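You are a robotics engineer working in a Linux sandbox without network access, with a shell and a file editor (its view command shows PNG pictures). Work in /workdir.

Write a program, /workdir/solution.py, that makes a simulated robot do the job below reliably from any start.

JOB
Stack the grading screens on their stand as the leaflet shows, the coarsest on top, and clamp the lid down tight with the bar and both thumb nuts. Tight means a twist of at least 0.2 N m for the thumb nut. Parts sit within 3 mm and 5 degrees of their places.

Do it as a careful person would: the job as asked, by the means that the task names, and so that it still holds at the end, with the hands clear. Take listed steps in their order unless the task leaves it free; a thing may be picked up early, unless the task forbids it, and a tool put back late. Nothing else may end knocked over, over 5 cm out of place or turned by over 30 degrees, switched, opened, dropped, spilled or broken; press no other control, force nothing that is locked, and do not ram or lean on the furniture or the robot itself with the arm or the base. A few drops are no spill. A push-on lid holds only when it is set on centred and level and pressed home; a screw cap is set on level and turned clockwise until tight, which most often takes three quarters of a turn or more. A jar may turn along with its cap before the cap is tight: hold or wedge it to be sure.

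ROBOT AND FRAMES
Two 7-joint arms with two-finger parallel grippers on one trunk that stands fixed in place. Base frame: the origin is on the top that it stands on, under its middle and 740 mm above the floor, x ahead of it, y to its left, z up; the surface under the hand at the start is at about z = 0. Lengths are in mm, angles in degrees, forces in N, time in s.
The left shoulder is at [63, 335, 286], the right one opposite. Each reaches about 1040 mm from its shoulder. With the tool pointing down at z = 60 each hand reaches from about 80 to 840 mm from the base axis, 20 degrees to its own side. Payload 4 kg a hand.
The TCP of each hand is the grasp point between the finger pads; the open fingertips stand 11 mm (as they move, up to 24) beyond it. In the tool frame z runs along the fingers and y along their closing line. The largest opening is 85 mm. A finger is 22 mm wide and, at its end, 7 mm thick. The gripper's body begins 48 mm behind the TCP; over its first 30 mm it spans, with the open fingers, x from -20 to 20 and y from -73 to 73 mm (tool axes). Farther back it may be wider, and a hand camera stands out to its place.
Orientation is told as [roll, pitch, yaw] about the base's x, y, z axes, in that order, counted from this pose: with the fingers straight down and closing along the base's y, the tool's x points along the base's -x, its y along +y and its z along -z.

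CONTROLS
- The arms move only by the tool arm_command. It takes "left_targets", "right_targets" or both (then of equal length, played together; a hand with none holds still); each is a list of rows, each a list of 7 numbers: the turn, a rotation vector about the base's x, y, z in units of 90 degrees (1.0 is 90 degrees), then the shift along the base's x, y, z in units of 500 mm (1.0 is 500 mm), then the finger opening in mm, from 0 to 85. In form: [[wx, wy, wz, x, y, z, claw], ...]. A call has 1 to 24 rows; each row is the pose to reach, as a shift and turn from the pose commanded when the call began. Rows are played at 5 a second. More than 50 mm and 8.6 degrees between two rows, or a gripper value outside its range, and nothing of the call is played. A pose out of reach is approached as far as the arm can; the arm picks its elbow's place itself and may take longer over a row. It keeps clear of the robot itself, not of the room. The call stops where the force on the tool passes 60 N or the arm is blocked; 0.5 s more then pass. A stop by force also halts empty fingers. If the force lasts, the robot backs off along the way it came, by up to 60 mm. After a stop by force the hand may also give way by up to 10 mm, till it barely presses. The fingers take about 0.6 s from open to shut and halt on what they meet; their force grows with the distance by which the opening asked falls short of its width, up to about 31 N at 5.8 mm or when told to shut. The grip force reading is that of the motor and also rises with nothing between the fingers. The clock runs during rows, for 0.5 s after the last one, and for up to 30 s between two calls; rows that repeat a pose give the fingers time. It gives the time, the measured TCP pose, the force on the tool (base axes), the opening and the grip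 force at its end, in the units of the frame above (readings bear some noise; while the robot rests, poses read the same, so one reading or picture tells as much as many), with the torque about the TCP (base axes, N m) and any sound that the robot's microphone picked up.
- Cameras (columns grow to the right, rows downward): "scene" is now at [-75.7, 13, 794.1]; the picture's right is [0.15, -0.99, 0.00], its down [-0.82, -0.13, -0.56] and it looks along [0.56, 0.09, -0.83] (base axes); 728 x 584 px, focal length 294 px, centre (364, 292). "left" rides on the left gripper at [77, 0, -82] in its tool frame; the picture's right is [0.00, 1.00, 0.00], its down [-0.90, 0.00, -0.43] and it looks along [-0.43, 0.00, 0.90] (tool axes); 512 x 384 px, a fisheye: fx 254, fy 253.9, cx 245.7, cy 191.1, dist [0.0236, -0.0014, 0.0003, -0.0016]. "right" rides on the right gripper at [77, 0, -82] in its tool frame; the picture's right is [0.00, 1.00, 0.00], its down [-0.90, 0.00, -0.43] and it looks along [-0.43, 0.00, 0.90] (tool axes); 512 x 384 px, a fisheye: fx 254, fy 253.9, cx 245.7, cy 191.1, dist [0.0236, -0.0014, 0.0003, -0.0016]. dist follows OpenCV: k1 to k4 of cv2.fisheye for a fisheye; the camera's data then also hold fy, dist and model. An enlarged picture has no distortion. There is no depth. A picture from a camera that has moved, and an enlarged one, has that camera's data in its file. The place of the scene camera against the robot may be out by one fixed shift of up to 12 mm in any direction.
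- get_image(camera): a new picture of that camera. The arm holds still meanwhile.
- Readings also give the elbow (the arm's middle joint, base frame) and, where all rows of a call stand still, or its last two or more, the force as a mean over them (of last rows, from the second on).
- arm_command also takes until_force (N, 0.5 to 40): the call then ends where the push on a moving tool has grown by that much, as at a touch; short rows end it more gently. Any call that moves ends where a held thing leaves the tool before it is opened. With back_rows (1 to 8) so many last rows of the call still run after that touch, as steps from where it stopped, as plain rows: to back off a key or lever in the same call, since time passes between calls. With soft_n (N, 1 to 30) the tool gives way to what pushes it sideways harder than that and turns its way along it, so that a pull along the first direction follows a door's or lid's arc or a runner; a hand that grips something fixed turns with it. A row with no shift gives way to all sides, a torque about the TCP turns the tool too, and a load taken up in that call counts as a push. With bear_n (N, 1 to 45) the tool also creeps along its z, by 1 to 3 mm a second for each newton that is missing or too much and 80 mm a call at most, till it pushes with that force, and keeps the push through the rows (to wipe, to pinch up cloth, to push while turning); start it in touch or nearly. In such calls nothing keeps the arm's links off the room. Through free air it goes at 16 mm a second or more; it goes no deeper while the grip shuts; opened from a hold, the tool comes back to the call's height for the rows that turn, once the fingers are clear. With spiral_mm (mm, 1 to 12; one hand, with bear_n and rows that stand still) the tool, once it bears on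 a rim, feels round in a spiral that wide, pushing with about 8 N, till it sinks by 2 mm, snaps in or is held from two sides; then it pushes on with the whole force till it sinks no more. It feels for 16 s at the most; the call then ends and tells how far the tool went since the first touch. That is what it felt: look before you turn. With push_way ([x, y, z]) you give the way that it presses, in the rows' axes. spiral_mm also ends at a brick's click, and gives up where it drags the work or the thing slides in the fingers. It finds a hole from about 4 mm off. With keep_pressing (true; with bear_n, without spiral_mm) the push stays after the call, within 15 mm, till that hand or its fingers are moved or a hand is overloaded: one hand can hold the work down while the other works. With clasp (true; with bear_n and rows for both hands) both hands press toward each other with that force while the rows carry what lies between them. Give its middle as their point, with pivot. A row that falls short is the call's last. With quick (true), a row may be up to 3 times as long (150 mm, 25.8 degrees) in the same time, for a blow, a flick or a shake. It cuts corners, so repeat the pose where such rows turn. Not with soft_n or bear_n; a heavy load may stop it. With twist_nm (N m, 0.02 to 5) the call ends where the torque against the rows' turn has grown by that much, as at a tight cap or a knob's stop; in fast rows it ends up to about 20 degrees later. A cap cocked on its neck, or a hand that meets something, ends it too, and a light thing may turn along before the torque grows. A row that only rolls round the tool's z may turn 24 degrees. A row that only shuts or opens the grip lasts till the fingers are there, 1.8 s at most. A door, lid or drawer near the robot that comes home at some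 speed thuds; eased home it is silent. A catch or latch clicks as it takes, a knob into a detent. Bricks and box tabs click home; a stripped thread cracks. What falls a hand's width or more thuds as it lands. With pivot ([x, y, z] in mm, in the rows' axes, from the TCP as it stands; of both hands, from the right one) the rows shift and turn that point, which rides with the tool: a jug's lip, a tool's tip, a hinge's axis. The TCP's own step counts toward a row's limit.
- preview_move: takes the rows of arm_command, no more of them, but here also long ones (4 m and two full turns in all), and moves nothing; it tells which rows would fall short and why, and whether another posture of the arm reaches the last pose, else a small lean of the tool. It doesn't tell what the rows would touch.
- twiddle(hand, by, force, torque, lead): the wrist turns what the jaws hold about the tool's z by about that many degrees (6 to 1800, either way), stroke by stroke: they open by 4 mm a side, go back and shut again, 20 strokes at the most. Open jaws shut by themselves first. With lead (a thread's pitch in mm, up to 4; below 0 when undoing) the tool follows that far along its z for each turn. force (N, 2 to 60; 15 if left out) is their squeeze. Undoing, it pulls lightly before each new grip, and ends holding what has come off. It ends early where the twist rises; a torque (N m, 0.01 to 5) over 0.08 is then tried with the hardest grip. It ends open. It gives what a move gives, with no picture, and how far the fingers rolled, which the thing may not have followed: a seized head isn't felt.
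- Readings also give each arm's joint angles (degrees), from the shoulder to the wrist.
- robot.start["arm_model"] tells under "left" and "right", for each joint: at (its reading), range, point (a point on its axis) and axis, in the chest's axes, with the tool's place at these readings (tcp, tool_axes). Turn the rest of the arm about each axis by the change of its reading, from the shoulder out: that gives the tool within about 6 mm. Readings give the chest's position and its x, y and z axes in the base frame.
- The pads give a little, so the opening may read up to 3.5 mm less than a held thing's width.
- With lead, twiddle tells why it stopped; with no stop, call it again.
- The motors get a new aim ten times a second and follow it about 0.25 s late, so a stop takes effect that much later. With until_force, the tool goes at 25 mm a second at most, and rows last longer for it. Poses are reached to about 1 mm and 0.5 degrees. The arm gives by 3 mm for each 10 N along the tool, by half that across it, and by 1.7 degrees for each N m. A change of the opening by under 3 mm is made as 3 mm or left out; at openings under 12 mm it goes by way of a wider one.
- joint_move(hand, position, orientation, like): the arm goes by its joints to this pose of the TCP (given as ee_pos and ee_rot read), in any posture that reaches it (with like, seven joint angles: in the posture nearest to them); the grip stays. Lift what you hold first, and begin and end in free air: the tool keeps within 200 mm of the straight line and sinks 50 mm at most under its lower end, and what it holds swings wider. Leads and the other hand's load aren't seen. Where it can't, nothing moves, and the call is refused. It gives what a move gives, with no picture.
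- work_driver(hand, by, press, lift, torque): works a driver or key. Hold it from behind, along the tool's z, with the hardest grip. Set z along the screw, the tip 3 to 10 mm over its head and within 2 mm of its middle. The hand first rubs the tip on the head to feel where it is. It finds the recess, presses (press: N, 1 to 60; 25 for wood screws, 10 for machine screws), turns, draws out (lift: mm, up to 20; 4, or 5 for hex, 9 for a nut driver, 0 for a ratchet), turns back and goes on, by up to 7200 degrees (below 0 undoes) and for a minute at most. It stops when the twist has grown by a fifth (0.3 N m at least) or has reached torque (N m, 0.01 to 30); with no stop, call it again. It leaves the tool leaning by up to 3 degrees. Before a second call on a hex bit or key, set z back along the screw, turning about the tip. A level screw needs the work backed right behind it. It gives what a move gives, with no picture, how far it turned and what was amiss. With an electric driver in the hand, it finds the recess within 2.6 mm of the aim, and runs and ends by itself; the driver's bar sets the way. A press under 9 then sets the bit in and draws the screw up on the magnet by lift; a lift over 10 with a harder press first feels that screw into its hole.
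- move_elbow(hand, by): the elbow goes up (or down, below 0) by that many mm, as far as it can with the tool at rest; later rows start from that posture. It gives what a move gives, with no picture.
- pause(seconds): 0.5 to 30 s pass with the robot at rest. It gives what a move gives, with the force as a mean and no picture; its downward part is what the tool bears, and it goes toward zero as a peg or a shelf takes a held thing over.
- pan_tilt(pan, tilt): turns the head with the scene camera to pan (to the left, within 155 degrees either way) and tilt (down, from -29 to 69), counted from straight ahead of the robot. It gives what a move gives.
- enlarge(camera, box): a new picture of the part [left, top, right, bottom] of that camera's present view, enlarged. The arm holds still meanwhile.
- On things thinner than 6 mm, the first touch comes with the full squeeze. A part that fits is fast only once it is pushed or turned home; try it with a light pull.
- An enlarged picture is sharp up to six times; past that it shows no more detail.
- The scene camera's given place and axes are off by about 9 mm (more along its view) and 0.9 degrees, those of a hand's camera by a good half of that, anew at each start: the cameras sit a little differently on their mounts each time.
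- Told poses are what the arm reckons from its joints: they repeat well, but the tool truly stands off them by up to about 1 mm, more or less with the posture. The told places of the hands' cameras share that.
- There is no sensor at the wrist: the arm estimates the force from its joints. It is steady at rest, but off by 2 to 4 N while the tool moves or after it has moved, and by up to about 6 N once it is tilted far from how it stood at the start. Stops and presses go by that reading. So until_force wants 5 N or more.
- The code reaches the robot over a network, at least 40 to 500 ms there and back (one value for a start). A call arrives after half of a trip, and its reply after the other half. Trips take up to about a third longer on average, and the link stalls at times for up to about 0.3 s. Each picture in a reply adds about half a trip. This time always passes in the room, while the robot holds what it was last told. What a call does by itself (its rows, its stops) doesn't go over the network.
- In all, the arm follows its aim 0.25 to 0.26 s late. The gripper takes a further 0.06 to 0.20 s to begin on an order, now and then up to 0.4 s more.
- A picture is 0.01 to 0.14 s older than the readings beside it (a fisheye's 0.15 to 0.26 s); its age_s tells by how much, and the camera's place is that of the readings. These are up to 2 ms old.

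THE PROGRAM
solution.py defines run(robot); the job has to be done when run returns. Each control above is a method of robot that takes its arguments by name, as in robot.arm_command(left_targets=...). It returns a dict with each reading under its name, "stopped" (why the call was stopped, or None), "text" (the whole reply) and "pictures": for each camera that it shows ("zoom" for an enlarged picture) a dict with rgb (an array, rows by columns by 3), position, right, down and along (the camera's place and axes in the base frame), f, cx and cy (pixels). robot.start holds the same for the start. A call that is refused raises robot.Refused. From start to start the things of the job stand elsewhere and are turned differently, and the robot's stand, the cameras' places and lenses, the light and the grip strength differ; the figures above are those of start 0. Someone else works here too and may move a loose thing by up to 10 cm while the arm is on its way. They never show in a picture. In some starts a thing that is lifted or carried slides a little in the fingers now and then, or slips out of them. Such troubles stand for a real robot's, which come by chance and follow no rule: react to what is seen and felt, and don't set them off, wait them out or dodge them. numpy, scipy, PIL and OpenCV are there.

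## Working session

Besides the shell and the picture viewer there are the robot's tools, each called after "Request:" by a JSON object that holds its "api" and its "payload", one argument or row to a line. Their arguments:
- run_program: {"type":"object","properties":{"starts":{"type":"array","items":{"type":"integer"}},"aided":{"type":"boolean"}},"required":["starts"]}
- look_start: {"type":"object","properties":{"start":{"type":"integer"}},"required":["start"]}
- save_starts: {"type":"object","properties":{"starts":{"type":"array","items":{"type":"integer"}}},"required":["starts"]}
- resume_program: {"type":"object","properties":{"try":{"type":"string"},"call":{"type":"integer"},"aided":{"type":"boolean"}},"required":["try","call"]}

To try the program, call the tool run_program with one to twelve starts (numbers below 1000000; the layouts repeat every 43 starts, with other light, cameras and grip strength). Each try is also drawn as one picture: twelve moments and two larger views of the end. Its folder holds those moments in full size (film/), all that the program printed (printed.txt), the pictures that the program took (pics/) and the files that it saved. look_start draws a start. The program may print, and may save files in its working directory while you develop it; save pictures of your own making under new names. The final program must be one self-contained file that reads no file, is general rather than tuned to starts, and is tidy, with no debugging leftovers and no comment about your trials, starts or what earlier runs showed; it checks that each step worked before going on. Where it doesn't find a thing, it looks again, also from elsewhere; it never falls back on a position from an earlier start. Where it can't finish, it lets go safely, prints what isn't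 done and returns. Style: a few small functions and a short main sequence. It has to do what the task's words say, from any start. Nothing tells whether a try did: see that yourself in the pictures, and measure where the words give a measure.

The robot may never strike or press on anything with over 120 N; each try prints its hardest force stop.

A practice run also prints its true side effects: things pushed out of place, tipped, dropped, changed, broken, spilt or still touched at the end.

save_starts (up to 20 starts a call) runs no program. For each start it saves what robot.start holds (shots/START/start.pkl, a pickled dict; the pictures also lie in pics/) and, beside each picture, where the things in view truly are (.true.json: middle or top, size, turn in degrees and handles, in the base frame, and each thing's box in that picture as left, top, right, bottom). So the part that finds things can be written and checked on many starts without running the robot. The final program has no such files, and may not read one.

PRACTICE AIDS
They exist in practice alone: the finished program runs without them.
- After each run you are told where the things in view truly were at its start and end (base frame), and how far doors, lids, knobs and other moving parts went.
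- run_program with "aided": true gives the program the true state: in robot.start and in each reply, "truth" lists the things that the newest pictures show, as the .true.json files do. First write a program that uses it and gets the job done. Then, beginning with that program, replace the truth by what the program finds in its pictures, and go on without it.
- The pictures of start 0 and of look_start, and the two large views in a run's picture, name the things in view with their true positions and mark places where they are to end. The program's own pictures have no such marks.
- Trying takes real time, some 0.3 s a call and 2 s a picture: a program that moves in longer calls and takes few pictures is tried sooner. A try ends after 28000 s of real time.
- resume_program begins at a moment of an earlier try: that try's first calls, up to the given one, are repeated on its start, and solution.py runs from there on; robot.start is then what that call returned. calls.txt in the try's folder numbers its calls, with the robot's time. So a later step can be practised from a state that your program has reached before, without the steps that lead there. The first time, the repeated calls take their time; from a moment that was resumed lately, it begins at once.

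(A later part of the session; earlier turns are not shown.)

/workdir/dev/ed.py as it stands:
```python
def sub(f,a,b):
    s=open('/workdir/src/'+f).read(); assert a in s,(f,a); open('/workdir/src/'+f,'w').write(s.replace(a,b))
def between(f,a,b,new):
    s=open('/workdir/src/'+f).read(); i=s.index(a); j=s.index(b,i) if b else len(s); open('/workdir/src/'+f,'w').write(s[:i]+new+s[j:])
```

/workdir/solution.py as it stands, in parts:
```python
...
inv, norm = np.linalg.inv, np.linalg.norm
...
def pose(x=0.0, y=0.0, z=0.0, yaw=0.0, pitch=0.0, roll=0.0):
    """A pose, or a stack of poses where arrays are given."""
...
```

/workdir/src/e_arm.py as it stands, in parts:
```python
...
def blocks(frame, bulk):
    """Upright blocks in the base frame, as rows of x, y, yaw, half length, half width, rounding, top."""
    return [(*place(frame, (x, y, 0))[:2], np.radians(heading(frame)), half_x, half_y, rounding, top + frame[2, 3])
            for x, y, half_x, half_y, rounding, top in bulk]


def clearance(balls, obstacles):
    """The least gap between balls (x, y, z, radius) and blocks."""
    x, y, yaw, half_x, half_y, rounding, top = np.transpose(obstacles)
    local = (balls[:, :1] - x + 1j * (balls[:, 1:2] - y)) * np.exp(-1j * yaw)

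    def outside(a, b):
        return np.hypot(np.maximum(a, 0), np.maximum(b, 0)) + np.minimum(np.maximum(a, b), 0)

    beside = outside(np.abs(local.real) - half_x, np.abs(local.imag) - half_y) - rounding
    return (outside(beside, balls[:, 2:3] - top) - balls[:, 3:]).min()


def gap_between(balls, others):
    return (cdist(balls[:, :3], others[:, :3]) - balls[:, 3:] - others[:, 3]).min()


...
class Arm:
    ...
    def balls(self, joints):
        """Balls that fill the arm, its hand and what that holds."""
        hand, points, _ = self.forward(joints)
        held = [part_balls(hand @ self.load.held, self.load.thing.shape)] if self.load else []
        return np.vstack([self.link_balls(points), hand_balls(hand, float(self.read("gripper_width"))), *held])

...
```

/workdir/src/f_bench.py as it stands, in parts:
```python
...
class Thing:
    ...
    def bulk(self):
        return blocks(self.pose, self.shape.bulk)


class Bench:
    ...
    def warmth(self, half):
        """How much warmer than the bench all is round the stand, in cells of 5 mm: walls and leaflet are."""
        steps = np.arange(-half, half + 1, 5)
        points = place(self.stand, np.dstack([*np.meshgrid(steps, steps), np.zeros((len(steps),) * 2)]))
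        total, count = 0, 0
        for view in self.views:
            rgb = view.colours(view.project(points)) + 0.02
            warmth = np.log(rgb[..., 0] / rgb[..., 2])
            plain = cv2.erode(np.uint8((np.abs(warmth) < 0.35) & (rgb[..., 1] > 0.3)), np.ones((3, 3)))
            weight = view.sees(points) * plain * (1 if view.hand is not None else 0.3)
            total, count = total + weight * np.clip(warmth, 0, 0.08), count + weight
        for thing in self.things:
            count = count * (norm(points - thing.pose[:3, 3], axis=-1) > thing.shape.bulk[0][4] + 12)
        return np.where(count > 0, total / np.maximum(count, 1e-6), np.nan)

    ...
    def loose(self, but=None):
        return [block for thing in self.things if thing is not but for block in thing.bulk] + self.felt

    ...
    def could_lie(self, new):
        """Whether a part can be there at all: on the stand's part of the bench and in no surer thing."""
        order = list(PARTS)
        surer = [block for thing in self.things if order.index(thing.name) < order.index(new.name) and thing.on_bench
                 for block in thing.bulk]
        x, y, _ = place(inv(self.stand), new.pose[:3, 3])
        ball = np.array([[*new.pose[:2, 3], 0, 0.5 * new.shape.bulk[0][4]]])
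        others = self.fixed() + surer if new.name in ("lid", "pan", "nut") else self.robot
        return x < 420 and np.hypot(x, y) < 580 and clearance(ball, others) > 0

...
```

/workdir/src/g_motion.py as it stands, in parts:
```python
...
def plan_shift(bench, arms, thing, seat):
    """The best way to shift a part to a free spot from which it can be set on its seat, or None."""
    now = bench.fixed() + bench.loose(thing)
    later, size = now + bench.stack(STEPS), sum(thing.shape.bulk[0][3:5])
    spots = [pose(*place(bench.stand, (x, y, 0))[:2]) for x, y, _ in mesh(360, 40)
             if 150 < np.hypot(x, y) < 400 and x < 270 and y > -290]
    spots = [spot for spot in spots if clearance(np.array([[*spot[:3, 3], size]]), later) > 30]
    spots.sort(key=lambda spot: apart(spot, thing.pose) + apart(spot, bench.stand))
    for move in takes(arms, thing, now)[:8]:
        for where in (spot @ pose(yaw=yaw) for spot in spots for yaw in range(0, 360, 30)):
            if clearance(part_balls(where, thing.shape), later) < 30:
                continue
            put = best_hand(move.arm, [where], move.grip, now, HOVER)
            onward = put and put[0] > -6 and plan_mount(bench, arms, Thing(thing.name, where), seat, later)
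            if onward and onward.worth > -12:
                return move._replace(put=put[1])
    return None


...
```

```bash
        move = plan_move(self.bench, self.arms, thing, seat, shift)
        for _ in range(4):
            arm = move.arm
            log("take", thing.name, arm.side, move.seated, round(move.worth, 1), show(move.take), move.put is not None and show(move.put))
            arm.jaws(move.grip.width + PLAY)
            self.travel(arm, raised(move.take, HOVER), HOVER)
            self.inspect(arm, thing)
            for arms in ([arm], self.arms):
                try:
                    new = plan_move(self.bench, arms, thing, seat, shift) if arms is self.arms else None
                except Mishap:
                    raise
            move = new
            above = raised(move.take, HOVER)
            if move.arm is arm and apart(above, arm.aim) < 20 and norm(turn_between(above, arm.aim)) < 16:
                arm.claw = move.grip.width + PLAY
                arm.slide(above)
                return move
        raise Mishap(f"the {thing.name} could not be made out")

    def straddle(self, move):
        """Lower the open fingers round a thing."""
        arm = move.arm
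        if arm.slide(move.take, 5, until_force=10) and (arm.hand - move.take)[2, 3] > 3:
            side = move.grip.width / 2 + PLAY / 2 + 3
            tips = place(arm.hand, [(0, y, -finger_reach(arm.claw)) for y in (-side, side)])
            self.bench.felt += [(x, y, 0, 0, 0, 3, z) for x, y, z in tips]
            raise Mishap("the fingers met something")

    def tip_over(self, thing, move):
        """Push a part that stands on its edge over, to the freer side."""
        arm, obstacles = move.arm, self.bench.fixed() + self.bench.loose(thing)
        push = max((move.take @ pose(y=y) for y in (-34, 34)), key=lambda hand: clearance(hand_balls(hand, arm.claw), obstacles))
        arm.slide(push, 4, until_force=10)
        thing.pose, thing.shape = pose(*0.6 * (push - move.take)[:3, 3]) @ thing.pose, PARTS[thing.name].shape
        arm.slide(raised(move.take, HOVER))

    def lift(self, thing, move):
        """Grip a thing and lift it."""
        arm = move.arm
        arm.jaws(0)
        width = float(arm.read("gripper_width"))
        log("gripped", width, show(inv(move.take) @ arm.hand))
        if abs(width - move.grip.width) > 3.2:
            raise Mishap(f"the fingers missed the {thing.name}")
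        arm.load = Load(thing, inv(move.grip.frame), width)
        self.bench.forget(thing)
        arm.rise(HOVER, 12)

    def set_down(self, arm, put):
        """Set the held thing down on the bench."""
        thing, held, width = arm.load
        self.travel(arm, raised(put, HOVER), HOVER)
        arm.slide(raised(put, 12), 10, until_force=10)
        arm.slide(raised(put, -1), 2, until_force=7)
        arm.jaws(width + PLAY)
        self.bench.things.append(Thing(thing.name, put @ held))
        arm.rise(HOVER)

    def measure_hold(self, arm):
        """The held part's pose in the hand, as the camera shows it."""
        thing, held, _ = arm.load
        view, shape = self.look(arm), thing.shape
        turn = 0.3 * (len(shape.turns) < 3)
        pivot = pose(*place(inv(held), (0, 0, -14)))
        where, support = fit_pose(view, shape.outline, arm.hand @ held, (3, 0.5, 3, turn, 2, 0.3), pivot)
        log("hold", show(inv(held) @ inv(arm.hand) @ where), support)
        if support > 0.55:
            arm.load = arm.load._replace(held=inv(arm.hand) @ where)
        return arm.load.held

    def lower(self, arm, seat, entry, rest):
        """Lower the held part until it rests that far above its seat; where it catches, aim anew and feel for the way in."""
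        for attempt in range(5):
            held = self.measure_hold(arm)
            arm.slide(raised(seat, entry + 4) @ inv(held), 8)
            goal = raised(seat, rest) @ inv(held)
            arm.slide(raised(goal, -2), 1.5, until_force=7)
            log("down", show(inv(seat) @ arm.hand @ held), round((arm.hand - goal)[2, 3], 1), arm.read("force"))
            if attempt and (arm.hand - goal)[2, 3] > 2.8:
                arm.stay(None, bear_n=8, spiral_mm=1 + attempt)
                log("spiral", show(inv(seat) @ arm.hand @ held), round((arm.hand - goal)[2, 3], 1), arm.reading["text"].splitlines()[-1])
            if (arm.hand - goal)[2, 3] <= 2.8:
                return
            arm.rise(10)
            self.travel(arm, raised(seat, entry + 8) @ inv(held))
        raise Mishap(f"the {arm.load.thing.name} doesn't go on")

    def set_on(self, name, move):
        """Set the held part on its seat and let go; a nut is turned tight."""
        arm, seat = move.arm, move.put @ inv(move.grip.frame)
        entry, over = ENTRY.get(name, 6), STUD_TOP + 30 - seat[2, 3]
        self.travel(arm, raised(move.put, over), over, 300 * (name == "nut"))
        arm.slide(raised(seat, over) @ inv(self.measure_hold(arm)))
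        if arm.slide(raised(seat, entry + 8) @ inv(arm.load.held), 8, until_force=10):
            raise Mishap(f"the {name} met something on its way down")
        self.lower(arm, seat, entry, THREAD * (name == "nut"))
        if name == "nut":
            return self.tighten(arm, move.put, seat)
        arm.jaws(move.grip.width + PLAY)
        arm.rise(60)
        self.check(arm, name, seat)

    def check(self, arm, name, seat):
        """Make sure that a part sits on its seat; else it counts as loose again."""
        shape = PARTS[name].shape
        where, support = fit_pose(self.look(arm), shape.outline, seat, (2, 2, 3, 2 * (len(shape.turns) < 3), 2, 2))
        log("check", name, show(inv(seat) @ where), support)
        if support < 0.5:
            raise Mishap(f"the {name} isn't on the stand")
        if apart(where, seat) > 2.5 or abs((where - seat)[2, 3]) > 2 or norm(turn_between(where, seat)) > 3:
            self.bench.things.append(Thing(name, where))
            raise Mishap(f"the {name} doesn't sit right")

    def tighten(self, arm, put, seat):
        """Turn a nut down, with the hand centred anew for each run, until it is seen low and turns no further."""
        arm.load, tight = None, False
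        for _ in range(9):
            stopped = arm.call("twiddle", hand=arm.side, by=900, force=15, torque=TWIST, lead=1.25)
            held_firm = "rose to the torque" in str(stopped)
            log("twiddle", stopped, arm.reading.get("fingers rolled"), show(inv(seat) @ arm.hand), arm.joints)
            arm.claw = 48.0
            arm.stay(None)
            arm.rise(35)
            if tight and held_firm and arm.reading.get("fingers rolled", 0) < 90:
                return
            self.travel(arm, raised(put, 35), 35, 300)
            where, support = fit_pose(self.look(arm), NUT.outline, raised(seat, 4), (0.7, 0.7, 4, 0, 0, 0))
            height = (where - seat)[2, 3]
            log("nut", show(inv(seat) @ where), support)
            if support < 0.5:
                raise Mishap("the nut isn't on its stud")
            tight = held_firm and height < 2.5
            arm.slide(raised(put, np.clip(height, 2.5, THREAD)), 6, until_force=10)
        raise Mishap("the nut doesn't get tight")

    def recover(self, mishap):
        """After a mishap: put back what is held, note where what slipped may lie, and lift the hands."""
        for arm in self.arms:
            if arm.load and not isinstance(mishap, Slip):
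                try:
                    arm.rise(HOVER if arm.aim[2, 3] < HOVER + 40 else 30)
                    self.set_down(arm, arm.load.thing.pose @ inv(arm.load.held))
                except Mishap as further:
                    mishap = further
            if arm.load:
                where = arm.hand @ arm.load.held
                self.bench.things.append(Thing(arm.load.thing.name, pose(*where[:2, 3], 0, heading(where))))
            arm.jaws(max(arm.claw, float(arm.read("gripper_width")) + PLAY) if arm.claw == 0 else arm.claw)
            if arm.aim[2, 3] < 100:
                arm.rise(110 - arm.aim[2, 3])

    def handle(self, thing, seat, shift=False):
        """Do the next thing that brings a part nearer to its seat; gives whether it now sits there."""
        move = self.approach(thing, seat, shift)
        self.straddle(move)
        if move.put is None:
            self.tip_over(thing, move)
            return False
        self.lift(thing, move)
        if move.seated:
            self.set_on(thing.name, move)
        else:
            self.set_down(move.arm, move.put)
        return move.seated

    def mount(self, name, seat):
        """Do one step of the leaflet, trying again after a mishap."""
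        for _ in range(16):
            try:
                first = in_the_way(self.bench, self.arms)
                if self.handle(*first, shift=True) if first else self.handle(self.find(name), seat):
                    self.bench.mounted.append((name, seat))
                    self.bench.felt.clear()
                    return
            except Mishap as mishap:
                log(f"MISHAP {name}: {mishap}")
                self.recover(mishap)
        raise Mishap(f"the {name} is not in place")


def run(robot):
    job = Job(robot)
    for arm in job.arms:
        job.calibrate(arm)
    for name, seat in STEPS:
        job.mount(name, seat)
    for arm in job.arms:
        arm.rise(max(CRUISE - arm.aim[2, 3], 0))

E
python - <<'E'
import sys; sys.path.insert(0,'/workdir/dev')
from ed import *
between('h_job.py','            for arms in ([arm], self.arms):','            above = raised(move.take','''            move = plan_move(self.bench, self.arms, thing, seat, shift)
''')
sub('h_job.py','''            held_firm = "rose to the torque" in str(stopped)
''','''            held_firm, rolled = "rose to the torque" in str(stopped), arm.reading["fingers rolled"]
''')
sub('h_job.py','arm.reading.get("fingers rolled", 0) < 90','abs(rolled) < 90')
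sub('f_bench.py','''    def warmth(self, half):''','''    def refine(self, view):
        """Correct the stand's place from a view of it from above."""
        score, stand = Plan(view, self.stand, 170, 2).candidates(PARTS["stand"], 1)[0]
        if score > 0.5:
            self.stand = fit_pose(view, PLATE_EDGE, alike(stand, STAND, heading(self.stand))[0], (2, 2, 0, 3, 0, 0))[0]
        self.measure_room()

    def learn(self, views):
        """Take in the room and the loose things from further views."""
        self.views += views
        self.measure_room()
        for view in views:
            self.note(view, self.stand, 540, 3)
        log("room", [int(v) for v in self.limits], [(t.name, t.pose[:2, 3].round().tolist(), round(t.score, 2)) for t in self.things])

    def warmth(self, half):''')
sub('f_bench.py','''    def next_of(self''','''    def forget(self, thing):
        self.things.remove(thing)
        self.lost = thing.pose

    def next_of(self''')
sub('f_bench.py','''        for view in views:
            self.measure_room()
            self.note(view, self.stand, 600, 3)''','''        self.lost = self.stand  # where a thing was last missed
        for view in views:
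            self.measure_room()
            self.note(view, self.stand, 600, 3)''')
E
cat > dev/dry.py <<'E'
"""kinematic dry run: no pictures, true positions"""
import sys; sys.path.insert(0,'/workdir/dev')
from offline import *
from scipy.spatial.transform import Rotation as Rot
class Kin:
    class Refused(Exception): pass
    def __init__(s,st):
        s.start=st; s.r={k:v for k,v in st.items() if k!='pictures'}; s.t=0; s.n=0; s.gap=(99,''); s.self=999
    def put(s,a,P,q):
        sd=a.side; s.r=dict(s.r); s.r[sd+'_ee_pos']=P[:3,3].tolist(); s.r[sd+'_ee_rot']=Rot.from_matrix(P[:3,:3]).as_euler('xyz',degrees=True).tolist(); s.r[sd+'_joint angles']=list(q); s.r['stopped']=None; s.n+=1
        o=s.arms[a is s.arms[0]]; s.self=min(s.self,m.gap_between(a.balls(q),o.balls(o.joints)))
        return s.r
    def joint_move(s,hand,position,orientation,like):
        a=s.arms[hand=='right']; s.t+=1+np.abs(np.array(like)-a.joints).max()/25
        for balls in m.sweep(a,[a.joints,np.array(like)]):
            g=m.clearance(balls,s.bench.fixed()+s.bench.loose())
            if g<s.gap[0]: s.gap=(round(g),f'{len(s.bench.mounted)}{hand[0]}')
        return s.put(a,m.pose(*position,*orientation[::-1]),np.array(like))
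    def arm_command(s,**k):
        a=s.arms['right_targets' in k]; rows=k[a.side+'_targets']; row=np.array(rows[-1]); P=a.hand; s.t+=0.8+0.2*len(rows)
        P[:3,3]+=row[3:6]*500; P[:3,:3]=Rot.from_rotvec(row[:3]*90,degrees=True).as_matrix()@P[:3,:3]
        q=a.solve(P) if np.abs(row[:6]).max()>1e-9 else a.joints
        if q is None: s.notes.append('UNREACH'+str(len(s.bench.mounted))); q=a.joints
        r=s.put(a,P,q); r[a.side+'_gripper_width']=row[6] if row[6] else s.width; return r
    def pause(s,seconds): return s.r
class Dry(m.Job):
    def look(s,arm): return None
    def inspect(s,arm,thing): pass
    def measure_hold(s,arm): return arm.load.held
    def check(s,*a): pass
    def tighten(s,arm,put,seat): arm.jaws(48); arm.rise(35)
    def lift(s,thing,move):
        s.robot.width=move.grip.width; lean=np.degrees(np.arccos(min(1,move.take[2,2])))
        if not move.seated or move.worth<-10: s.robot.notes.append(f"{len(s.bench.mounted)}{thing.name.split()[0]}:{move.arm.side[0]} {'' if move.seated else 'SHIFT '}w{move.worth:.0f} l{lean:.0f}"+(' rim' if move.grip.width<5 else ''))
        super().lift(thing,move)
    def recover(s,e):
        if str(e) not in s.robot.notes: s.robot.notes.append(str(e))
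        s.fails+=1
        if s.fails>1: raise RuntimeError('FAIL at %d'%len(s.bench.mounted))
        super().recover(e)
BASE={}
def setup(s,things=None):
    if s not in BASE:
        j=job(s); b=j.bench
        for v in b.views[1:]:
            if m.Plan(v,b.stand,170,2).candidates(m.PARTS['stand'],1)[0][0]>0.6: b.refine(v)
        b.things=[m.Thing(n,m.pose(x,y,0,a),1) for n,x,y,a in truth(s) if n!='leaflet']; b.measure_room(); BASE[s]=b,list(b.things)
    b,T=BASE[s]; R=Kin(start(s)); j=Dry.__new__(Dry); j.robot=R; j.arms=R.arms=[m.Arm(R,'left'),m.Arm(R,'right')]; j.bench=R.bench=b; R.notes=[]; j.fails=0
    b.mounted=[]; b.felt=[]; b.things=things(b) if things else [m.Thing(t.name,t.pose,1) for t in T]
    return j
def play(j):
    b=j.bench; t0=time.time(); R=j.robot; m.log=lambda *a:0
    m.fit_mount=lambda v,mt,st:(mt,st,1); b.refine=b.learn=lambda v:0; ok=True
    try:
        for a in j.arms: j.calibrate(a)
        for name,seat in m.STEPS: j.mount(name,seat)
    except (m.Mishap,RuntimeError) as e: R.notes.append('FAILED '+str(e)); ok=False
    return ok,f"cpu{time.time()-t0:.0f} t{R.t:.0f} gap{R.gap} self{R.self:.0f} "+' | '.join(R.notes)
if __name__=='__main__':
    for s in map(int,sys.argv[1:]): print(s,play(setup(s))[1],flush=True)
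E
export OMP_NUM_THREADS=1; (timeout 550 python dev/dry.py 0 1 2 3 4 5 6 7 8 9 > /tmp/p1.txt 2>&1 &  timeout 550 python dev/dry.py 10 11 12 13 14 15 16 17 18 19 > /tmp/p2.txt 2>&1; wait); cat /tmp/p1.txt /tmp/p2.txt
```

```text
0 cpu7 t397 gap(10, '0r') self85 6bar:r SHIFT w-7 l0
1 cpu12 t403 gap(0, '0r') self123 
2 cpu4 t362 gap(20, '6r') self143 5lid:r w-11 l10 | 7nut:r SHIFT w-12 l30
3 cpu11 t333 gap(11, '2r') self122 2green:r w-14 l20
4 cpu12 t415 gap(18, '8r') self82 3yellow:l SHIFT w-8 l0 rim
5 cpu11 t359 gap(18, '6l') self83 6bar:l w-12 l20
6 cpu10 t352 gap(17, '0r') self74 
7 cpu10 t389 gap(17, '0r') self131 0yellow:r SHIFT w-8 l0 rim | 8nut:r SHIFT w-12 l30
8 cpu8 t306 gap(-6, '0r') self77 6bar:l SHIFT w-11 l10 | there is no clear way | 6bar:l SHIFT w-11 l10 | FAILED FAIL at 6
9 cpu7 t377 gap(16, '2r') self75 
10 cpu13 t438 gap(-34, '6l') self92 6bar:l SHIFT w-11 l10 | 8nut:r SHIFT w-5 l10
11 cpu19 t380 gap(13, '0r') self73 7nut:r SHIFT w-8 l20
12 cpu10 t381 gap(8, '7r') self64 7nut:r w-13 l0
13 cpu6 t392 gap(2, '0r') self69 2green:l w-15 l10
14 cpu20 t416 gap(-5, '0r') self105 6bar:r SHIFT w-20 l30
15 cpu7 t398 gap(12, '0r') self125 6bar:r w-14 l20 | 7nut:l SHIFT w-8 l0 | 7nut:r SHIFT w-8 l20
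16 cpu9 t411 gap(7, '0r') self75 8nut:r SHIFT w-10 l10
17 cpu7 t462 gap(11, '0r') self95 0green:l SHIFT w-8 l0 rim | 6bar:l SHIFT w-15 l20 | 6bar:l w-12 l20 | 8nut:r SHIFT w-8 l20
18 cpu15 t388 gap(23, '1r') self138 0pan:r SHIFT w-12 l30 | 1blue:r SHIFT w-3 l0
19 cpu13 t416 gap(13, '6r') self96 0nut:r SHIFT w-11 l0 | 1blue:l w-15 l20 | 2green:r w-13 l20
```

```bash
cd /workdir; python - <<'E'
import sys; sys.path.insert(0,'/workdir/dev')
from ed import *
between('e_arm.py','def clearance(','def gap_between','''def distances(points, obstacles):
    """How far each point is from the nearest block."""
    x, y, yaw, half_x, half_y, rounding, top = np.transpose(obstacles)
    local = (points[..., :1] - x + 1j * (points[..., 1:2] - y)) * np.exp(-1j * yaw)

    def outside(a, b):
        return np.hypot(np.maximum(a, 0), np.maximum(b, 0)) + np.minimum(np.maximum(a, b), 0)

    beside = outside(np.abs(local.real) - half_x, np.abs(local.imag) - half_y) - rounding
    return outside(beside, points[..., 2:3] - top).min(-1)


def clearance(balls, obstacles):
    """The least gap between balls (x, y, z, radius) and blocks."""
    return (distances(balls, obstacles) - balls[:, 3]).min()


''')
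sub('f_bench.py','''        for thing in self.things:
            count = count * (norm(points - thing.pose[:3, 3], axis=-1) > thing.shape.bulk[0][4] + 12)
''','''        count = count * (distances(points, self.robot + self.loose()) > 14)
''')
sub('f_bench.py','''        ball = np.array([[*new.pose[:2, 3], 0, 0.5 * new.shape.bulk[0][4]]])
''','')
sub('f_bench.py','clearance(ball, others) > 0','distances(new.pose[:3, 3], others) > 0.5 * new.shape.bulk[0][4]')
sub('g_motion.py','clearance(np.array([[*spot[:3, 3], size]]), later) > 30','distances(spot[:3, 3], later) > size + 30')
E
export OMP_NUM_THREADS=1; (timeout 550 python dev/offline.py 0 1 2 3 4 5 6 7 8 9 > /tmp/p1.txt 2>&1 &  timeout 550 python dev/offline.py 10 11 12 13 14 15 16 17 18 19 > /tmp/p2.txt 2>&1; wait); cat /tmp/p1.txt /tmp/p2.txt;  python dev/dry.py 8 10; cat src/*.py > solution.py
```

```text
0 stand (334.0 -13.0 0.0 | 180.0 0.0 0.0) [-410, 470, -205, 20] 6.6s
     pan d11 a-2 s0.57
1 stand (322.0 11.0 0.0 | 180.0 0.0 0.0) [-415, 505, -220, 25] 6.7s
     nut d19 a0 s0.60 | FALSE nut [ 328. -106.] 0.67
2 stand (520.0 -307.0 0.0 | -132.0 0.0 0.0) [-405, 500, -180, 60] 6.5s
     
3 stand (535.0 -322.0 0.0 | -132.0 0.0 0.0) [-405, 480, -195, 45] 6.7s
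     pan d11 a3 s0.55
4 stand (331.0 -7.0 0.0 | 180.0 0.0 0.0) [-405, 470, -210, 25] 6.9s
     
5 stand (325.0 38.0 0.0 | 180.0 0.0 0.0) [-415, 475, -230, 20] 7.3s
     nut d2 a0 s0.58
6 stand (343.0 -7.0 0.0 | 180.0 0.0 0.0) [-405, 480, -185, 30] 7.3s
     
7 stand (535.0 -319.0 0.0 | -138.0 0.0 0.0) [-370, 475, -195, 20] 7.1s
     
8 stand (283.0 41.0 0.0 | 180.0 0.0 0.0) [-415, 475, -225, 30] 6.8s
     bar d4 a4 s0.56
9 stand (343.0 -13.0 0.0 | 180.0 0.0 0.0) [-395, 470, -210, 35] 6.7s
     
10 stand (295.0 47.0 0.0 | 180.0 0.0 0.0) [-400, 485, -205, -30] 6.8s
     bar d7 a3 s0.57
11 stand (334.0 -10.0 0.0 | 180.0 0.0 0.0) [-415, 485, -210, 30] 6.8s
     nut d5 a0 s0.59
12 stand (331.0 -199.0 0.0 | 180.0 0.0 0.0) [-410, 480, -210, 30] 6.7s
     MISSING nut 157,-561
13 stand (343.0 -10.0 0.0 | 180.0 0.0 0.0) [-400, 485, -200, 30] 6.8s
     
14 stand (337.0 -1.0 0.0 | 180.0 0.0 0.0) [-400, 490, -190, 30] 6.9s
     nut d12 a0 s0.55
15 stand (532.0 -322.0 0.0 | -138.0 0.0 0.0) [-385, 480, -215, 20] 7.3s
     pan d11 a5 s0.60
16 stand (328.0 -19.0 0.0 | 180.0 0.0 0.0) [-415, 470, -205, 10] 7.0s
     
17 stand (337.0 8.0 0.0 | 180.0 0.0 0.0) [-390, 490, -205, 10] 7.0s
     yellow screen d20 a4 s0.86
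18 stand (535.0 -322.0 0.0 | -132.0 0.0 0.0) [-405, 480, -170, 50] 6.8s
     
19 stand (349.0 -19.0 0.0 | 180.0 0.0 0.0) [-395, 475, -205, 15] 6.7s
     
8 cpu8 t306 gap(-6, '0r') self77 6bar:l SHIFT w-11 l10 | there is no clear way | 6bar:l SHIFT w-11 l10 | FAILED FAIL at 6
10 cpu13 t420 gap(7, '6l') self92 6bar:l SHIFT w-7 l0 | 8nut:r SHIFT w-5 l10
```

Request:
{"api": "run_program", "payload": {
  "starts": [1,2,17],
  "aided": true
}}

```text
start 1: the program ran to its end; ended at 1319 s after 297 calls; force stops 0; side effects: none; picture: runs/014_start1/film.png
truly, at the start (base frame, mm): catch pan middle [458.0, -221.0, 16.0], turned -93.0 degrees; blue grading screen middle [319.0, 195.0, 16.0], turned 66.0 degrees; green grading screen middle [302.0, -377.0, 16.0], turned 95.0 degrees; yellow grading screen middle [642.0, 70.0, 16.0], turned -137.0 degrees; red grading screen middle [219.0, -195.0, 16.0], turned 62.0 degrees; screen lid middle [311.0, 350.0, 12.0], turned -175.0 degrees; clamp bar middle [171.0, 28.0, 7.0], turned -47.0 degrees; thumb nut middle [450.0, 125.0, 7.0], turned -28.0 degrees; thumb nut middle [423.0, -314.0, 7.0], turned 44.0 degrees; grading leaflet middle [640.0, -250.0, 133.0], turned -90.0 degrees
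truly, at the end (base frame, mm): catch pan middle [329.0, -10.0, 32.0], turned -90.0 degrees; blue grading screen middle [329.0, -10.0, 58.0], turned -90.0 degrees; green grading screen middle [329.0, -10.0, 84.0], turned -90.0 degrees; yellow grading screen middle [328.0, -10.0, 110.0], turned -90.0 degrees; red grading screen middle [328.0, -10.0, 136.0], turned -90.0 degrees; screen lid middle [345.0, -10.0, 158.0], turned 156.0 degrees; clamp bar middle [345.0, -10.0, 177.0], turned 90.0 degrees; thumb nut middle [346.0, 64.0, 191.0], turned 63.0 degrees; thumb nut middle [423.0, -314.0, 7.0], turned 44.0 degrees; grading leaflet middle [640.0, -250.0, 133.0], turned -90.0 degrees
0.0) 0.93
[242 t784] twiddle None 900.00 (-0.3 0.2 29.2 | -178.9 -0.2 0.2) [  1.6  28.6 -59.5 103.4  27.6  64.  108. ]
[248 t799] nut (1.4 0.1 -2.4 | -0.0 0.0 -0.0) 0.89
[250 t867]   STOP twiddle the twist at the wrist rose to the torque asked for
[250 t867] twiddle the twist at the wrist rose to the torque asked for 714.00 (0.7 -0.0 30.7 | 169.0 -0.9 0.1) [ -1.5  31.1 -66.2 104.   32.1  65.6 115.3]
[256 t882] nut (2.8 0.0 -4.5 | 0.0 0.0 0.0) 0.87
[258 t949]   STOP twiddle the twist at the wrist rose to the torque asked for
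[258 t949] twiddle the twist at the wrist rose to the torque asked for 714.00 (-0.6 0.3 30.5 | 174.5 -0.3 0.2) [ -0.9  31.3 -65.2 103.2  31.4  66.1 110.7]
[264 t964] nut (2.5 -0.2 -4.0 | 0.0 0.0 0.0) 0.90
[266 t1035] twiddle None 900.00 (0.4 0.2 32.1 | -178.8 -0.3 0.3) [  1.6  28.4 -59.8 103.1  27.5  64.6 107.9]
[272 t1050] nut (2.9 0.1 -4.3 | 0.0 0.0 0.0) 0.93
[274 t1121] twiddle None 900.00 (-0.8 -0.0 32.0 | -178.1 -0.3 0.0) [  1.3  28.2 -59.6 103.3  27.3  64.  107.7]
[280 t1136] nut (2.7 -0.1 -3.9 | 0.0 0.0 0.0) 0.95
[282 t1211] twiddle None 810.00 (-0.0 1.4 31.4 | 91.0 -0.3 0.0) [ -6.1  48.6 -89.4 103.   49.4  80.8 175.6]
[288 t1229] nut (2.5 -0.1 -3.5 | -0.0 0.0 0.0) 0.93
[290 t1302] twiddle None 900.00 (-0.8 0.2 31.2 | -178.6 -0.5 0.1) [  1.8  28.1 -59.2 103.4  27.3  63.9 108.1]
[296 t1316] nut (1.8 0.2 -2.7 | -0.0 0.0 -0.0) 0.88
[297 t1319] MISHAP nut: the nut doesn't get tight
[297 t1319] MISHAP nut: no hand can take the nut
[297 t1319] MISHAP nut: no hand can take the nut
[297 t1319] MISHAP nut: no hand can take the nut
[297 t1319] MISHAP nut: no hand can take the nut
[297 t1319] MISHAP nut: no hand can take the nut
[297 t1319] MISHAP nut: no hand can take the nut
[297 t1319] MISHAP nut: no hand can take the nut
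[297 t1319] MISHAP nut: no hand can take the nut
[297 t1319] MISHAP nut: no hand can take the nut
[297 t1319] MISHAP nut: no hand can take the nut
[297 t1319] MISHAP nut: no hand can take the nut
[297 t1319] MISHAP nut: no hand can take the nut
[297 t1319] MISHAP nut: no hand can take the nut
[297 t1319] MISHAP nut: no hand can take the nut
[297 t1319] MISHAP nut: no hand can take the nut
Traceback (most recent call last):
  File "solution.py", line 1209, in run
    real_run(spy)
    ~~~~~~~~^^^^^
  File "solution.py", line 1167, in run
    job.mount(name, seat)
    ~~~~~~~~~^^^^^^^^^^^^
  File "solution.py", line 1159, in mount
    raise Mishap(f"the {name} is not in place")
<run_path>.Mishap: the nut is not in place

start 2: the program ran to its end; ended at 921 s after 302 calls; force stops 0; side effects: none; picture: runs/014_start2/film.png
truly, at the start (base frame, mm): catch pan middle [746.0, -395.0, 16.0], turned -52.0 degrees; blue grading screen middle [340.0, -367.0, 16.0], turned 141.0 degrees; green grading screen middle [638.0, -679.0, 16.0], turned 14.0 degrees; yellow grading screen middle [443.0, -71.0, 16.0], turned 0.0 degrees; red grading screen middle [466.0, -532.0, 16.0], turned -131.0 degrees; screen lid middle [208.0, -190.0, 12.0], turned -53.0 degrees; clamp bar middle [634.0, -168.0, 7.0], turned 26.0 degrees; thumb nut middle [339.0, 31.0, 7.0], turned -160.0 degrees; thumb nut middle [873.0, -498.0, 7.0], turned 133.0 degrees
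truly, at the end (base frame, mm): catch pan middle [522.0, -341.0, 32.0], turned -45.0 degrees; blue grading screen middle [523.0, -341.0, 58.0], turned -45.0 degrees; green grading screen middle [523.0, -340.0, 84.0], turned -45.0 degrees; yellow grading screen middle [523.0, -340.0, 110.0], turned -44.0 degrees; red grading screen middle [523.0, -341.0, 136.0], turned -45.0 degrees; screen lid middle [534.0, -328.0, 158.0], turned -83.0 degrees; clamp bar middle [534.0, -329.0, 177.0], turned -45.0 degrees; thumb nut middle [482.0, -276.0, 191.0], turned -35.0 degrees; thumb nut middle [587.0, -380.0, 191.0], turned 63.0 degrees; grading leaflet middle [912.0, -290.0, 133.0], turned -45.0 degrees
nut right True -0.30 (341.0 30.0 25.4 | 90.0 0.0 0.0) (482.7 -276.0 209.0 | -135.0 -0.0 0.0)
[213 t420] inspect nut True (340.0 30.2 -0.0 | -0.0 0.0 -0.0) 0.93 0.97 False
[216 t427] gripped 27.50 (0.2 0.4 -0.1 | -0.1 -0.0 0.1)
[221 t441] hold (0.1 0.0 -0.1 | 0.0 2.4 0.0) 0.99
[225 t445] hold (0.0 -0.0 -0.0 | 0.0 -0.0 -0.0) 0.99
[227 t448] down (-0.1 -0.3 8.2 | -0.1 0.1 -0.0) 0.20 [ 0.  -0.9  5.2]
[228 t515] twiddle None 900.00 (-1.2 0.1 30.5 | 179.6 2.2 -0.1) [  40.6   27.1   47.5   97.6  -19.6   66.1 -123.2]
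[234 t529] nut (2.5 -0.4 1.3 | 0.0 0.0 0.0) 0.91
[236 t597] twiddle None 900.00 (0.4 -0.6 24.8 | -179.9 -0.0 0.5) [  43.1   27.9   53.1   99.9  -24.8   65.  -117.2]
[242 t610] nut (2.5 -0.2 -2.1 | -0.0 0.0 0.0) 0.95
[244 t645]   STOP twiddle the twist at the wrist rose to the torque asked for
[244 t645] twiddle the twist at the wrist rose to the torque asked for 376.00 (0.1 -0.1 26.4 | -140.2 -0.0 0.1) [ 40.4  26.2  48.   99.8 -21.5  63.7 -80.7]
[250 t657] nut (2.3 -0.1 -3.1 | -0.0 0.0 0.0) 0.96
[252 t670]   STOP twiddle the twist at the wrist rose to the torque asked for
[252 t670] twiddle the twist at the wrist rose to the torque asked for 0.00 (0.2 -0.1 27.8 | -0.9 -0.1 0.1) [ 6.5 21.5 -0.9 98.4  0.6 60.1 36.4]
[254 t673] take nut right True -1.70 (761.6 -441.3 25.4 | -135.0 0.0 0.0) (587.5 -380.5 209.1 | -135.0 -0.0 0.0)
[259 t680] inspect nut True (762.1 -441.3 -0.0 | 0.0 -0.0 0.0) 0.87 0.97 False
[262 t687] gripped 27.20 (0.0 0.1 -0.2 | 0.2 0.2 -0.1)
[267 t694] hold (0.6 0.0 -0.6 | -0.0 1.3 -0.0) 0.99
[271 t698] hold (0.3 0.0 -0.3 | -0.0 -0.2 -0.0) 0.97
[273 t701] down (1.4 -0.0 6.7 | 0.1 -0.1 -0.1) -1.30 [-1.6 -1.9  1.1]
[274 t765] twiddle None 900.00 (-0.0 0.0 30.2 | 179.7 0.9 0.5) [  14.4   37.5   35.8   76.3  -21.1   73.8 -113.4]
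[280 t779] nut (3.2 -0.2 1.3 | 0.0 0.0 0.0) 0.95
[282 t843] twiddle None 900.00 (0.9 0.1 26.0 | 180.0 -0.1 0.7) [  13.7   37.2   35.2   77.5  -21.9   72.5 -112.3]
[288 t857] nut (2.7 0.1 -1.9 | -0.0 0.0 -0.0) 0.96
[290 t890]   STOP twiddle the twist at the wrist rose to the torque asked for
[290 t890] twiddle the twist at the wrist rose to the torque asked for 366.00 (-0.2 -0.8 26.5 | -132.4 -0.1 0.1) [ 10.   35.6  27.4  77.7 -16.6  70.7 -68.9]
[296 t902] nut (3.4 -0.1 -3.7 | -0.0 0.0 0.0) 0.87
[298 t917]   STOP twiddle the twist at the wrist rose to the torque asked for
[298 t917] twiddle the twist at the wrist rose to the torque asked for 1.00 (-0.3 0.1 27.3 | -11.9 -0.2 -0.1) [-4.  34.3  2.8 76.7 -1.7 69.2 40. ]

start 17: the program ran to its end; ended at 3156 s after 906 calls; force stops 0; side effects: none; picture: runs/014_start17/film.png
truly, at the start (base frame, mm): catch pan middle [442.0, -269.0, 16.0], turned -76.0 degrees; blue grading screen middle [255.0, 189.0, 16.0], turned 113.0 degrees; green grading screen middle [219.0, 6.0, 16.0], turned 152.0 degrees; yellow grading screen middle [559.0, 195.0, 16.0], turned -106.0 degrees; red grading screen middle [258.0, -239.0, 16.0], turned -155.0 degrees; screen lid middle [243.0, 350.0, 12.0], turned 78.0 degrees; clamp bar middle [478.0, -41.0, 7.0], turned -88.0 degrees; thumb nut middle [414.0, 254.0, 7.0], turned 87.0 degrees; thumb nut middle [370.0, -453.0, 7.0], turned 69.0 degrees; grading leaflet middle [643.0, -254.0, 133.0], turned -92.0 degrees
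truly, at the end (base frame, mm): catch pan middle [329.0, -10.0, 32.0], turned -90.0 degrees; blue grading screen middle [328.0, -10.0, 58.0], turned -90.0 degrees; green grading screen middle [329.0, -10.0, 84.0], turned -90.0 degrees; yellow grading screen middle [329.0, -10.0, 110.0], turned -90.0 degrees; red grading screen middle [328.0, -10.0, 136.0], turned -90.0 degrees; screen lid middle [346.0, -10.0, 158.0], turned -177.0 degrees; clamp bar middle [346.0, -10.0, 177.0], turned 90.0 degrees; thumb nut middle [346.0, 64.0, 191.0], turned -2.0 degrees; thumb nut middle [716.0, -24.0, 7.0], turned -153.0 degrees; grading leaflet middle [643.0, -254.0, 133.0], turned -92.0 degrees
3.2 | -0.2 0.1 -0.1) 5.20 [ 0.9 -0.5  0.2]
[854 t3010] hold (-0.2 -0.0 0.2 | -0.0 0.6 -0.0) 0.99
[856 t3012] down (0.0 -0.2 13.6 | -0.2 0.2 -0.1) 5.60 [ 0.7  1.5 -0.6]
[857 t3030] spiral (-0.9 0.4 11.8 | 0.9 0.3 0.3) 3.80 head pan, tilt: [-2.8, 59.9]
[861 t3032] hold (-0.2 0.0 2.3 | 0.0 1.2 -0.0) 0.99
[863 t3035] down (0.1 0.3 14.2 | 0.0 0.0 0.1) 6.20 [-0.7  0.4  1. ]
[864 t3053] spiral (1.0 2.4 14.4 | -1.7 0.4 0.0) 6.40 head pan, tilt: [-2.8, 59.9]
[868 t3056] hold (-0.2 0.0 0.8 | 0.0 1.5 -0.0) 0.99
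[870 t3058] down (0.2 0.1 14.2 | 0.1 0.1 0.1) 6.20 [-0.1  1.7 -0.9]
[871 t3076] spiral (2.1 5.0 15.4 | -1.3 0.7 0.0) 7.40 head pan, tilt: [-2.8, 59.9]
[875 t3078] hold (-0.2 -0.0 0.4 | 0.0 1.5 -0.0) 0.98
[877 t3081] down (-0.1 0.1 14.6 | 0.1 0.1 0.0) 6.60 [-0.5  0.8 -0.5]
[878 t3089]   STOP arm_command stopped in row 2 (left hand): it sank and bears again, or is held from two sides; the commanded pose is now the measured one
[878 t3089] spiral (0.3 -0.1 14.2 | -0.7 0.2 0.7) 6.30 stopped in row 2 (left hand): it sank and bears again, or is held from two sides; the commanded pose is now the measured one
[880 t3090] MISHAP nut: the nut doesn't go on
[887 t3113] take nut left True 0.00 (454.8 125.1 25.4 | 0.0 0.0 -0.0) (345.9 64.2 209.0 | -179.9 -0.0 0.0)
[892 t3120] inspect nut True (454.5 125.6 -0.0 | -0.0 0.0 -0.0) 0.90 0.99 False
[895 t3127] gripped 26.60 (-0.2 -0.1 0.1 | -0.1 -0.0 -0.1)
[897 t3132]   STOP joint_move stopped (left hand): the held thing left the tool; the commanded pose is now the measured one
[897 t3132] MISHAP nut: the nut slipped out of the fingers
[898 t3133] take nut left True 0.00 (454.4 125.8 25.4 | -0.1 0.0 0.0) (345.9 64.2 209.0 | -179.9 -0.0 0.0)
[902 t3138] inspect nut False (455.0 127.8 -0.0 | -0.1 0.0 -0.0) 0.00 0.24 False
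[902 t3138] MISHAP nut: the nut isn't where it was
[903 t3138] take nut left False -26.60 (692.4 3.3 27.8 | -45.0 -30.0 0.0) (504.8 0.9 27.8 | -90.0 -30.0 0.0)
[906 t3155] inspect nut True (715.6 -22.8 0.0 | 0.0 -0.0 0.0) 0.76 0.88 False
[906 t3155] MISHAP nut: no hand can take the nut
[906 t3155] MISHAP nut: no hand can take the nut
[906 t3155] MISHAP nut: no hand can take the nut
Traceback (most recent call last):
  File "solution.py", line 1209, in run
    real_run(spy)
    ~~~~~~~~^^^^^
  File "solution.py", line 1167, in run
    job.mount(name, seat)
    ~~~~~~~~~^^^^^^^^^^^^
  File "solution.py", line 1159, in mount
    raise Mishap(f"the {name} is not in place")
<run_path>.Mishap: the nut is not in place
```

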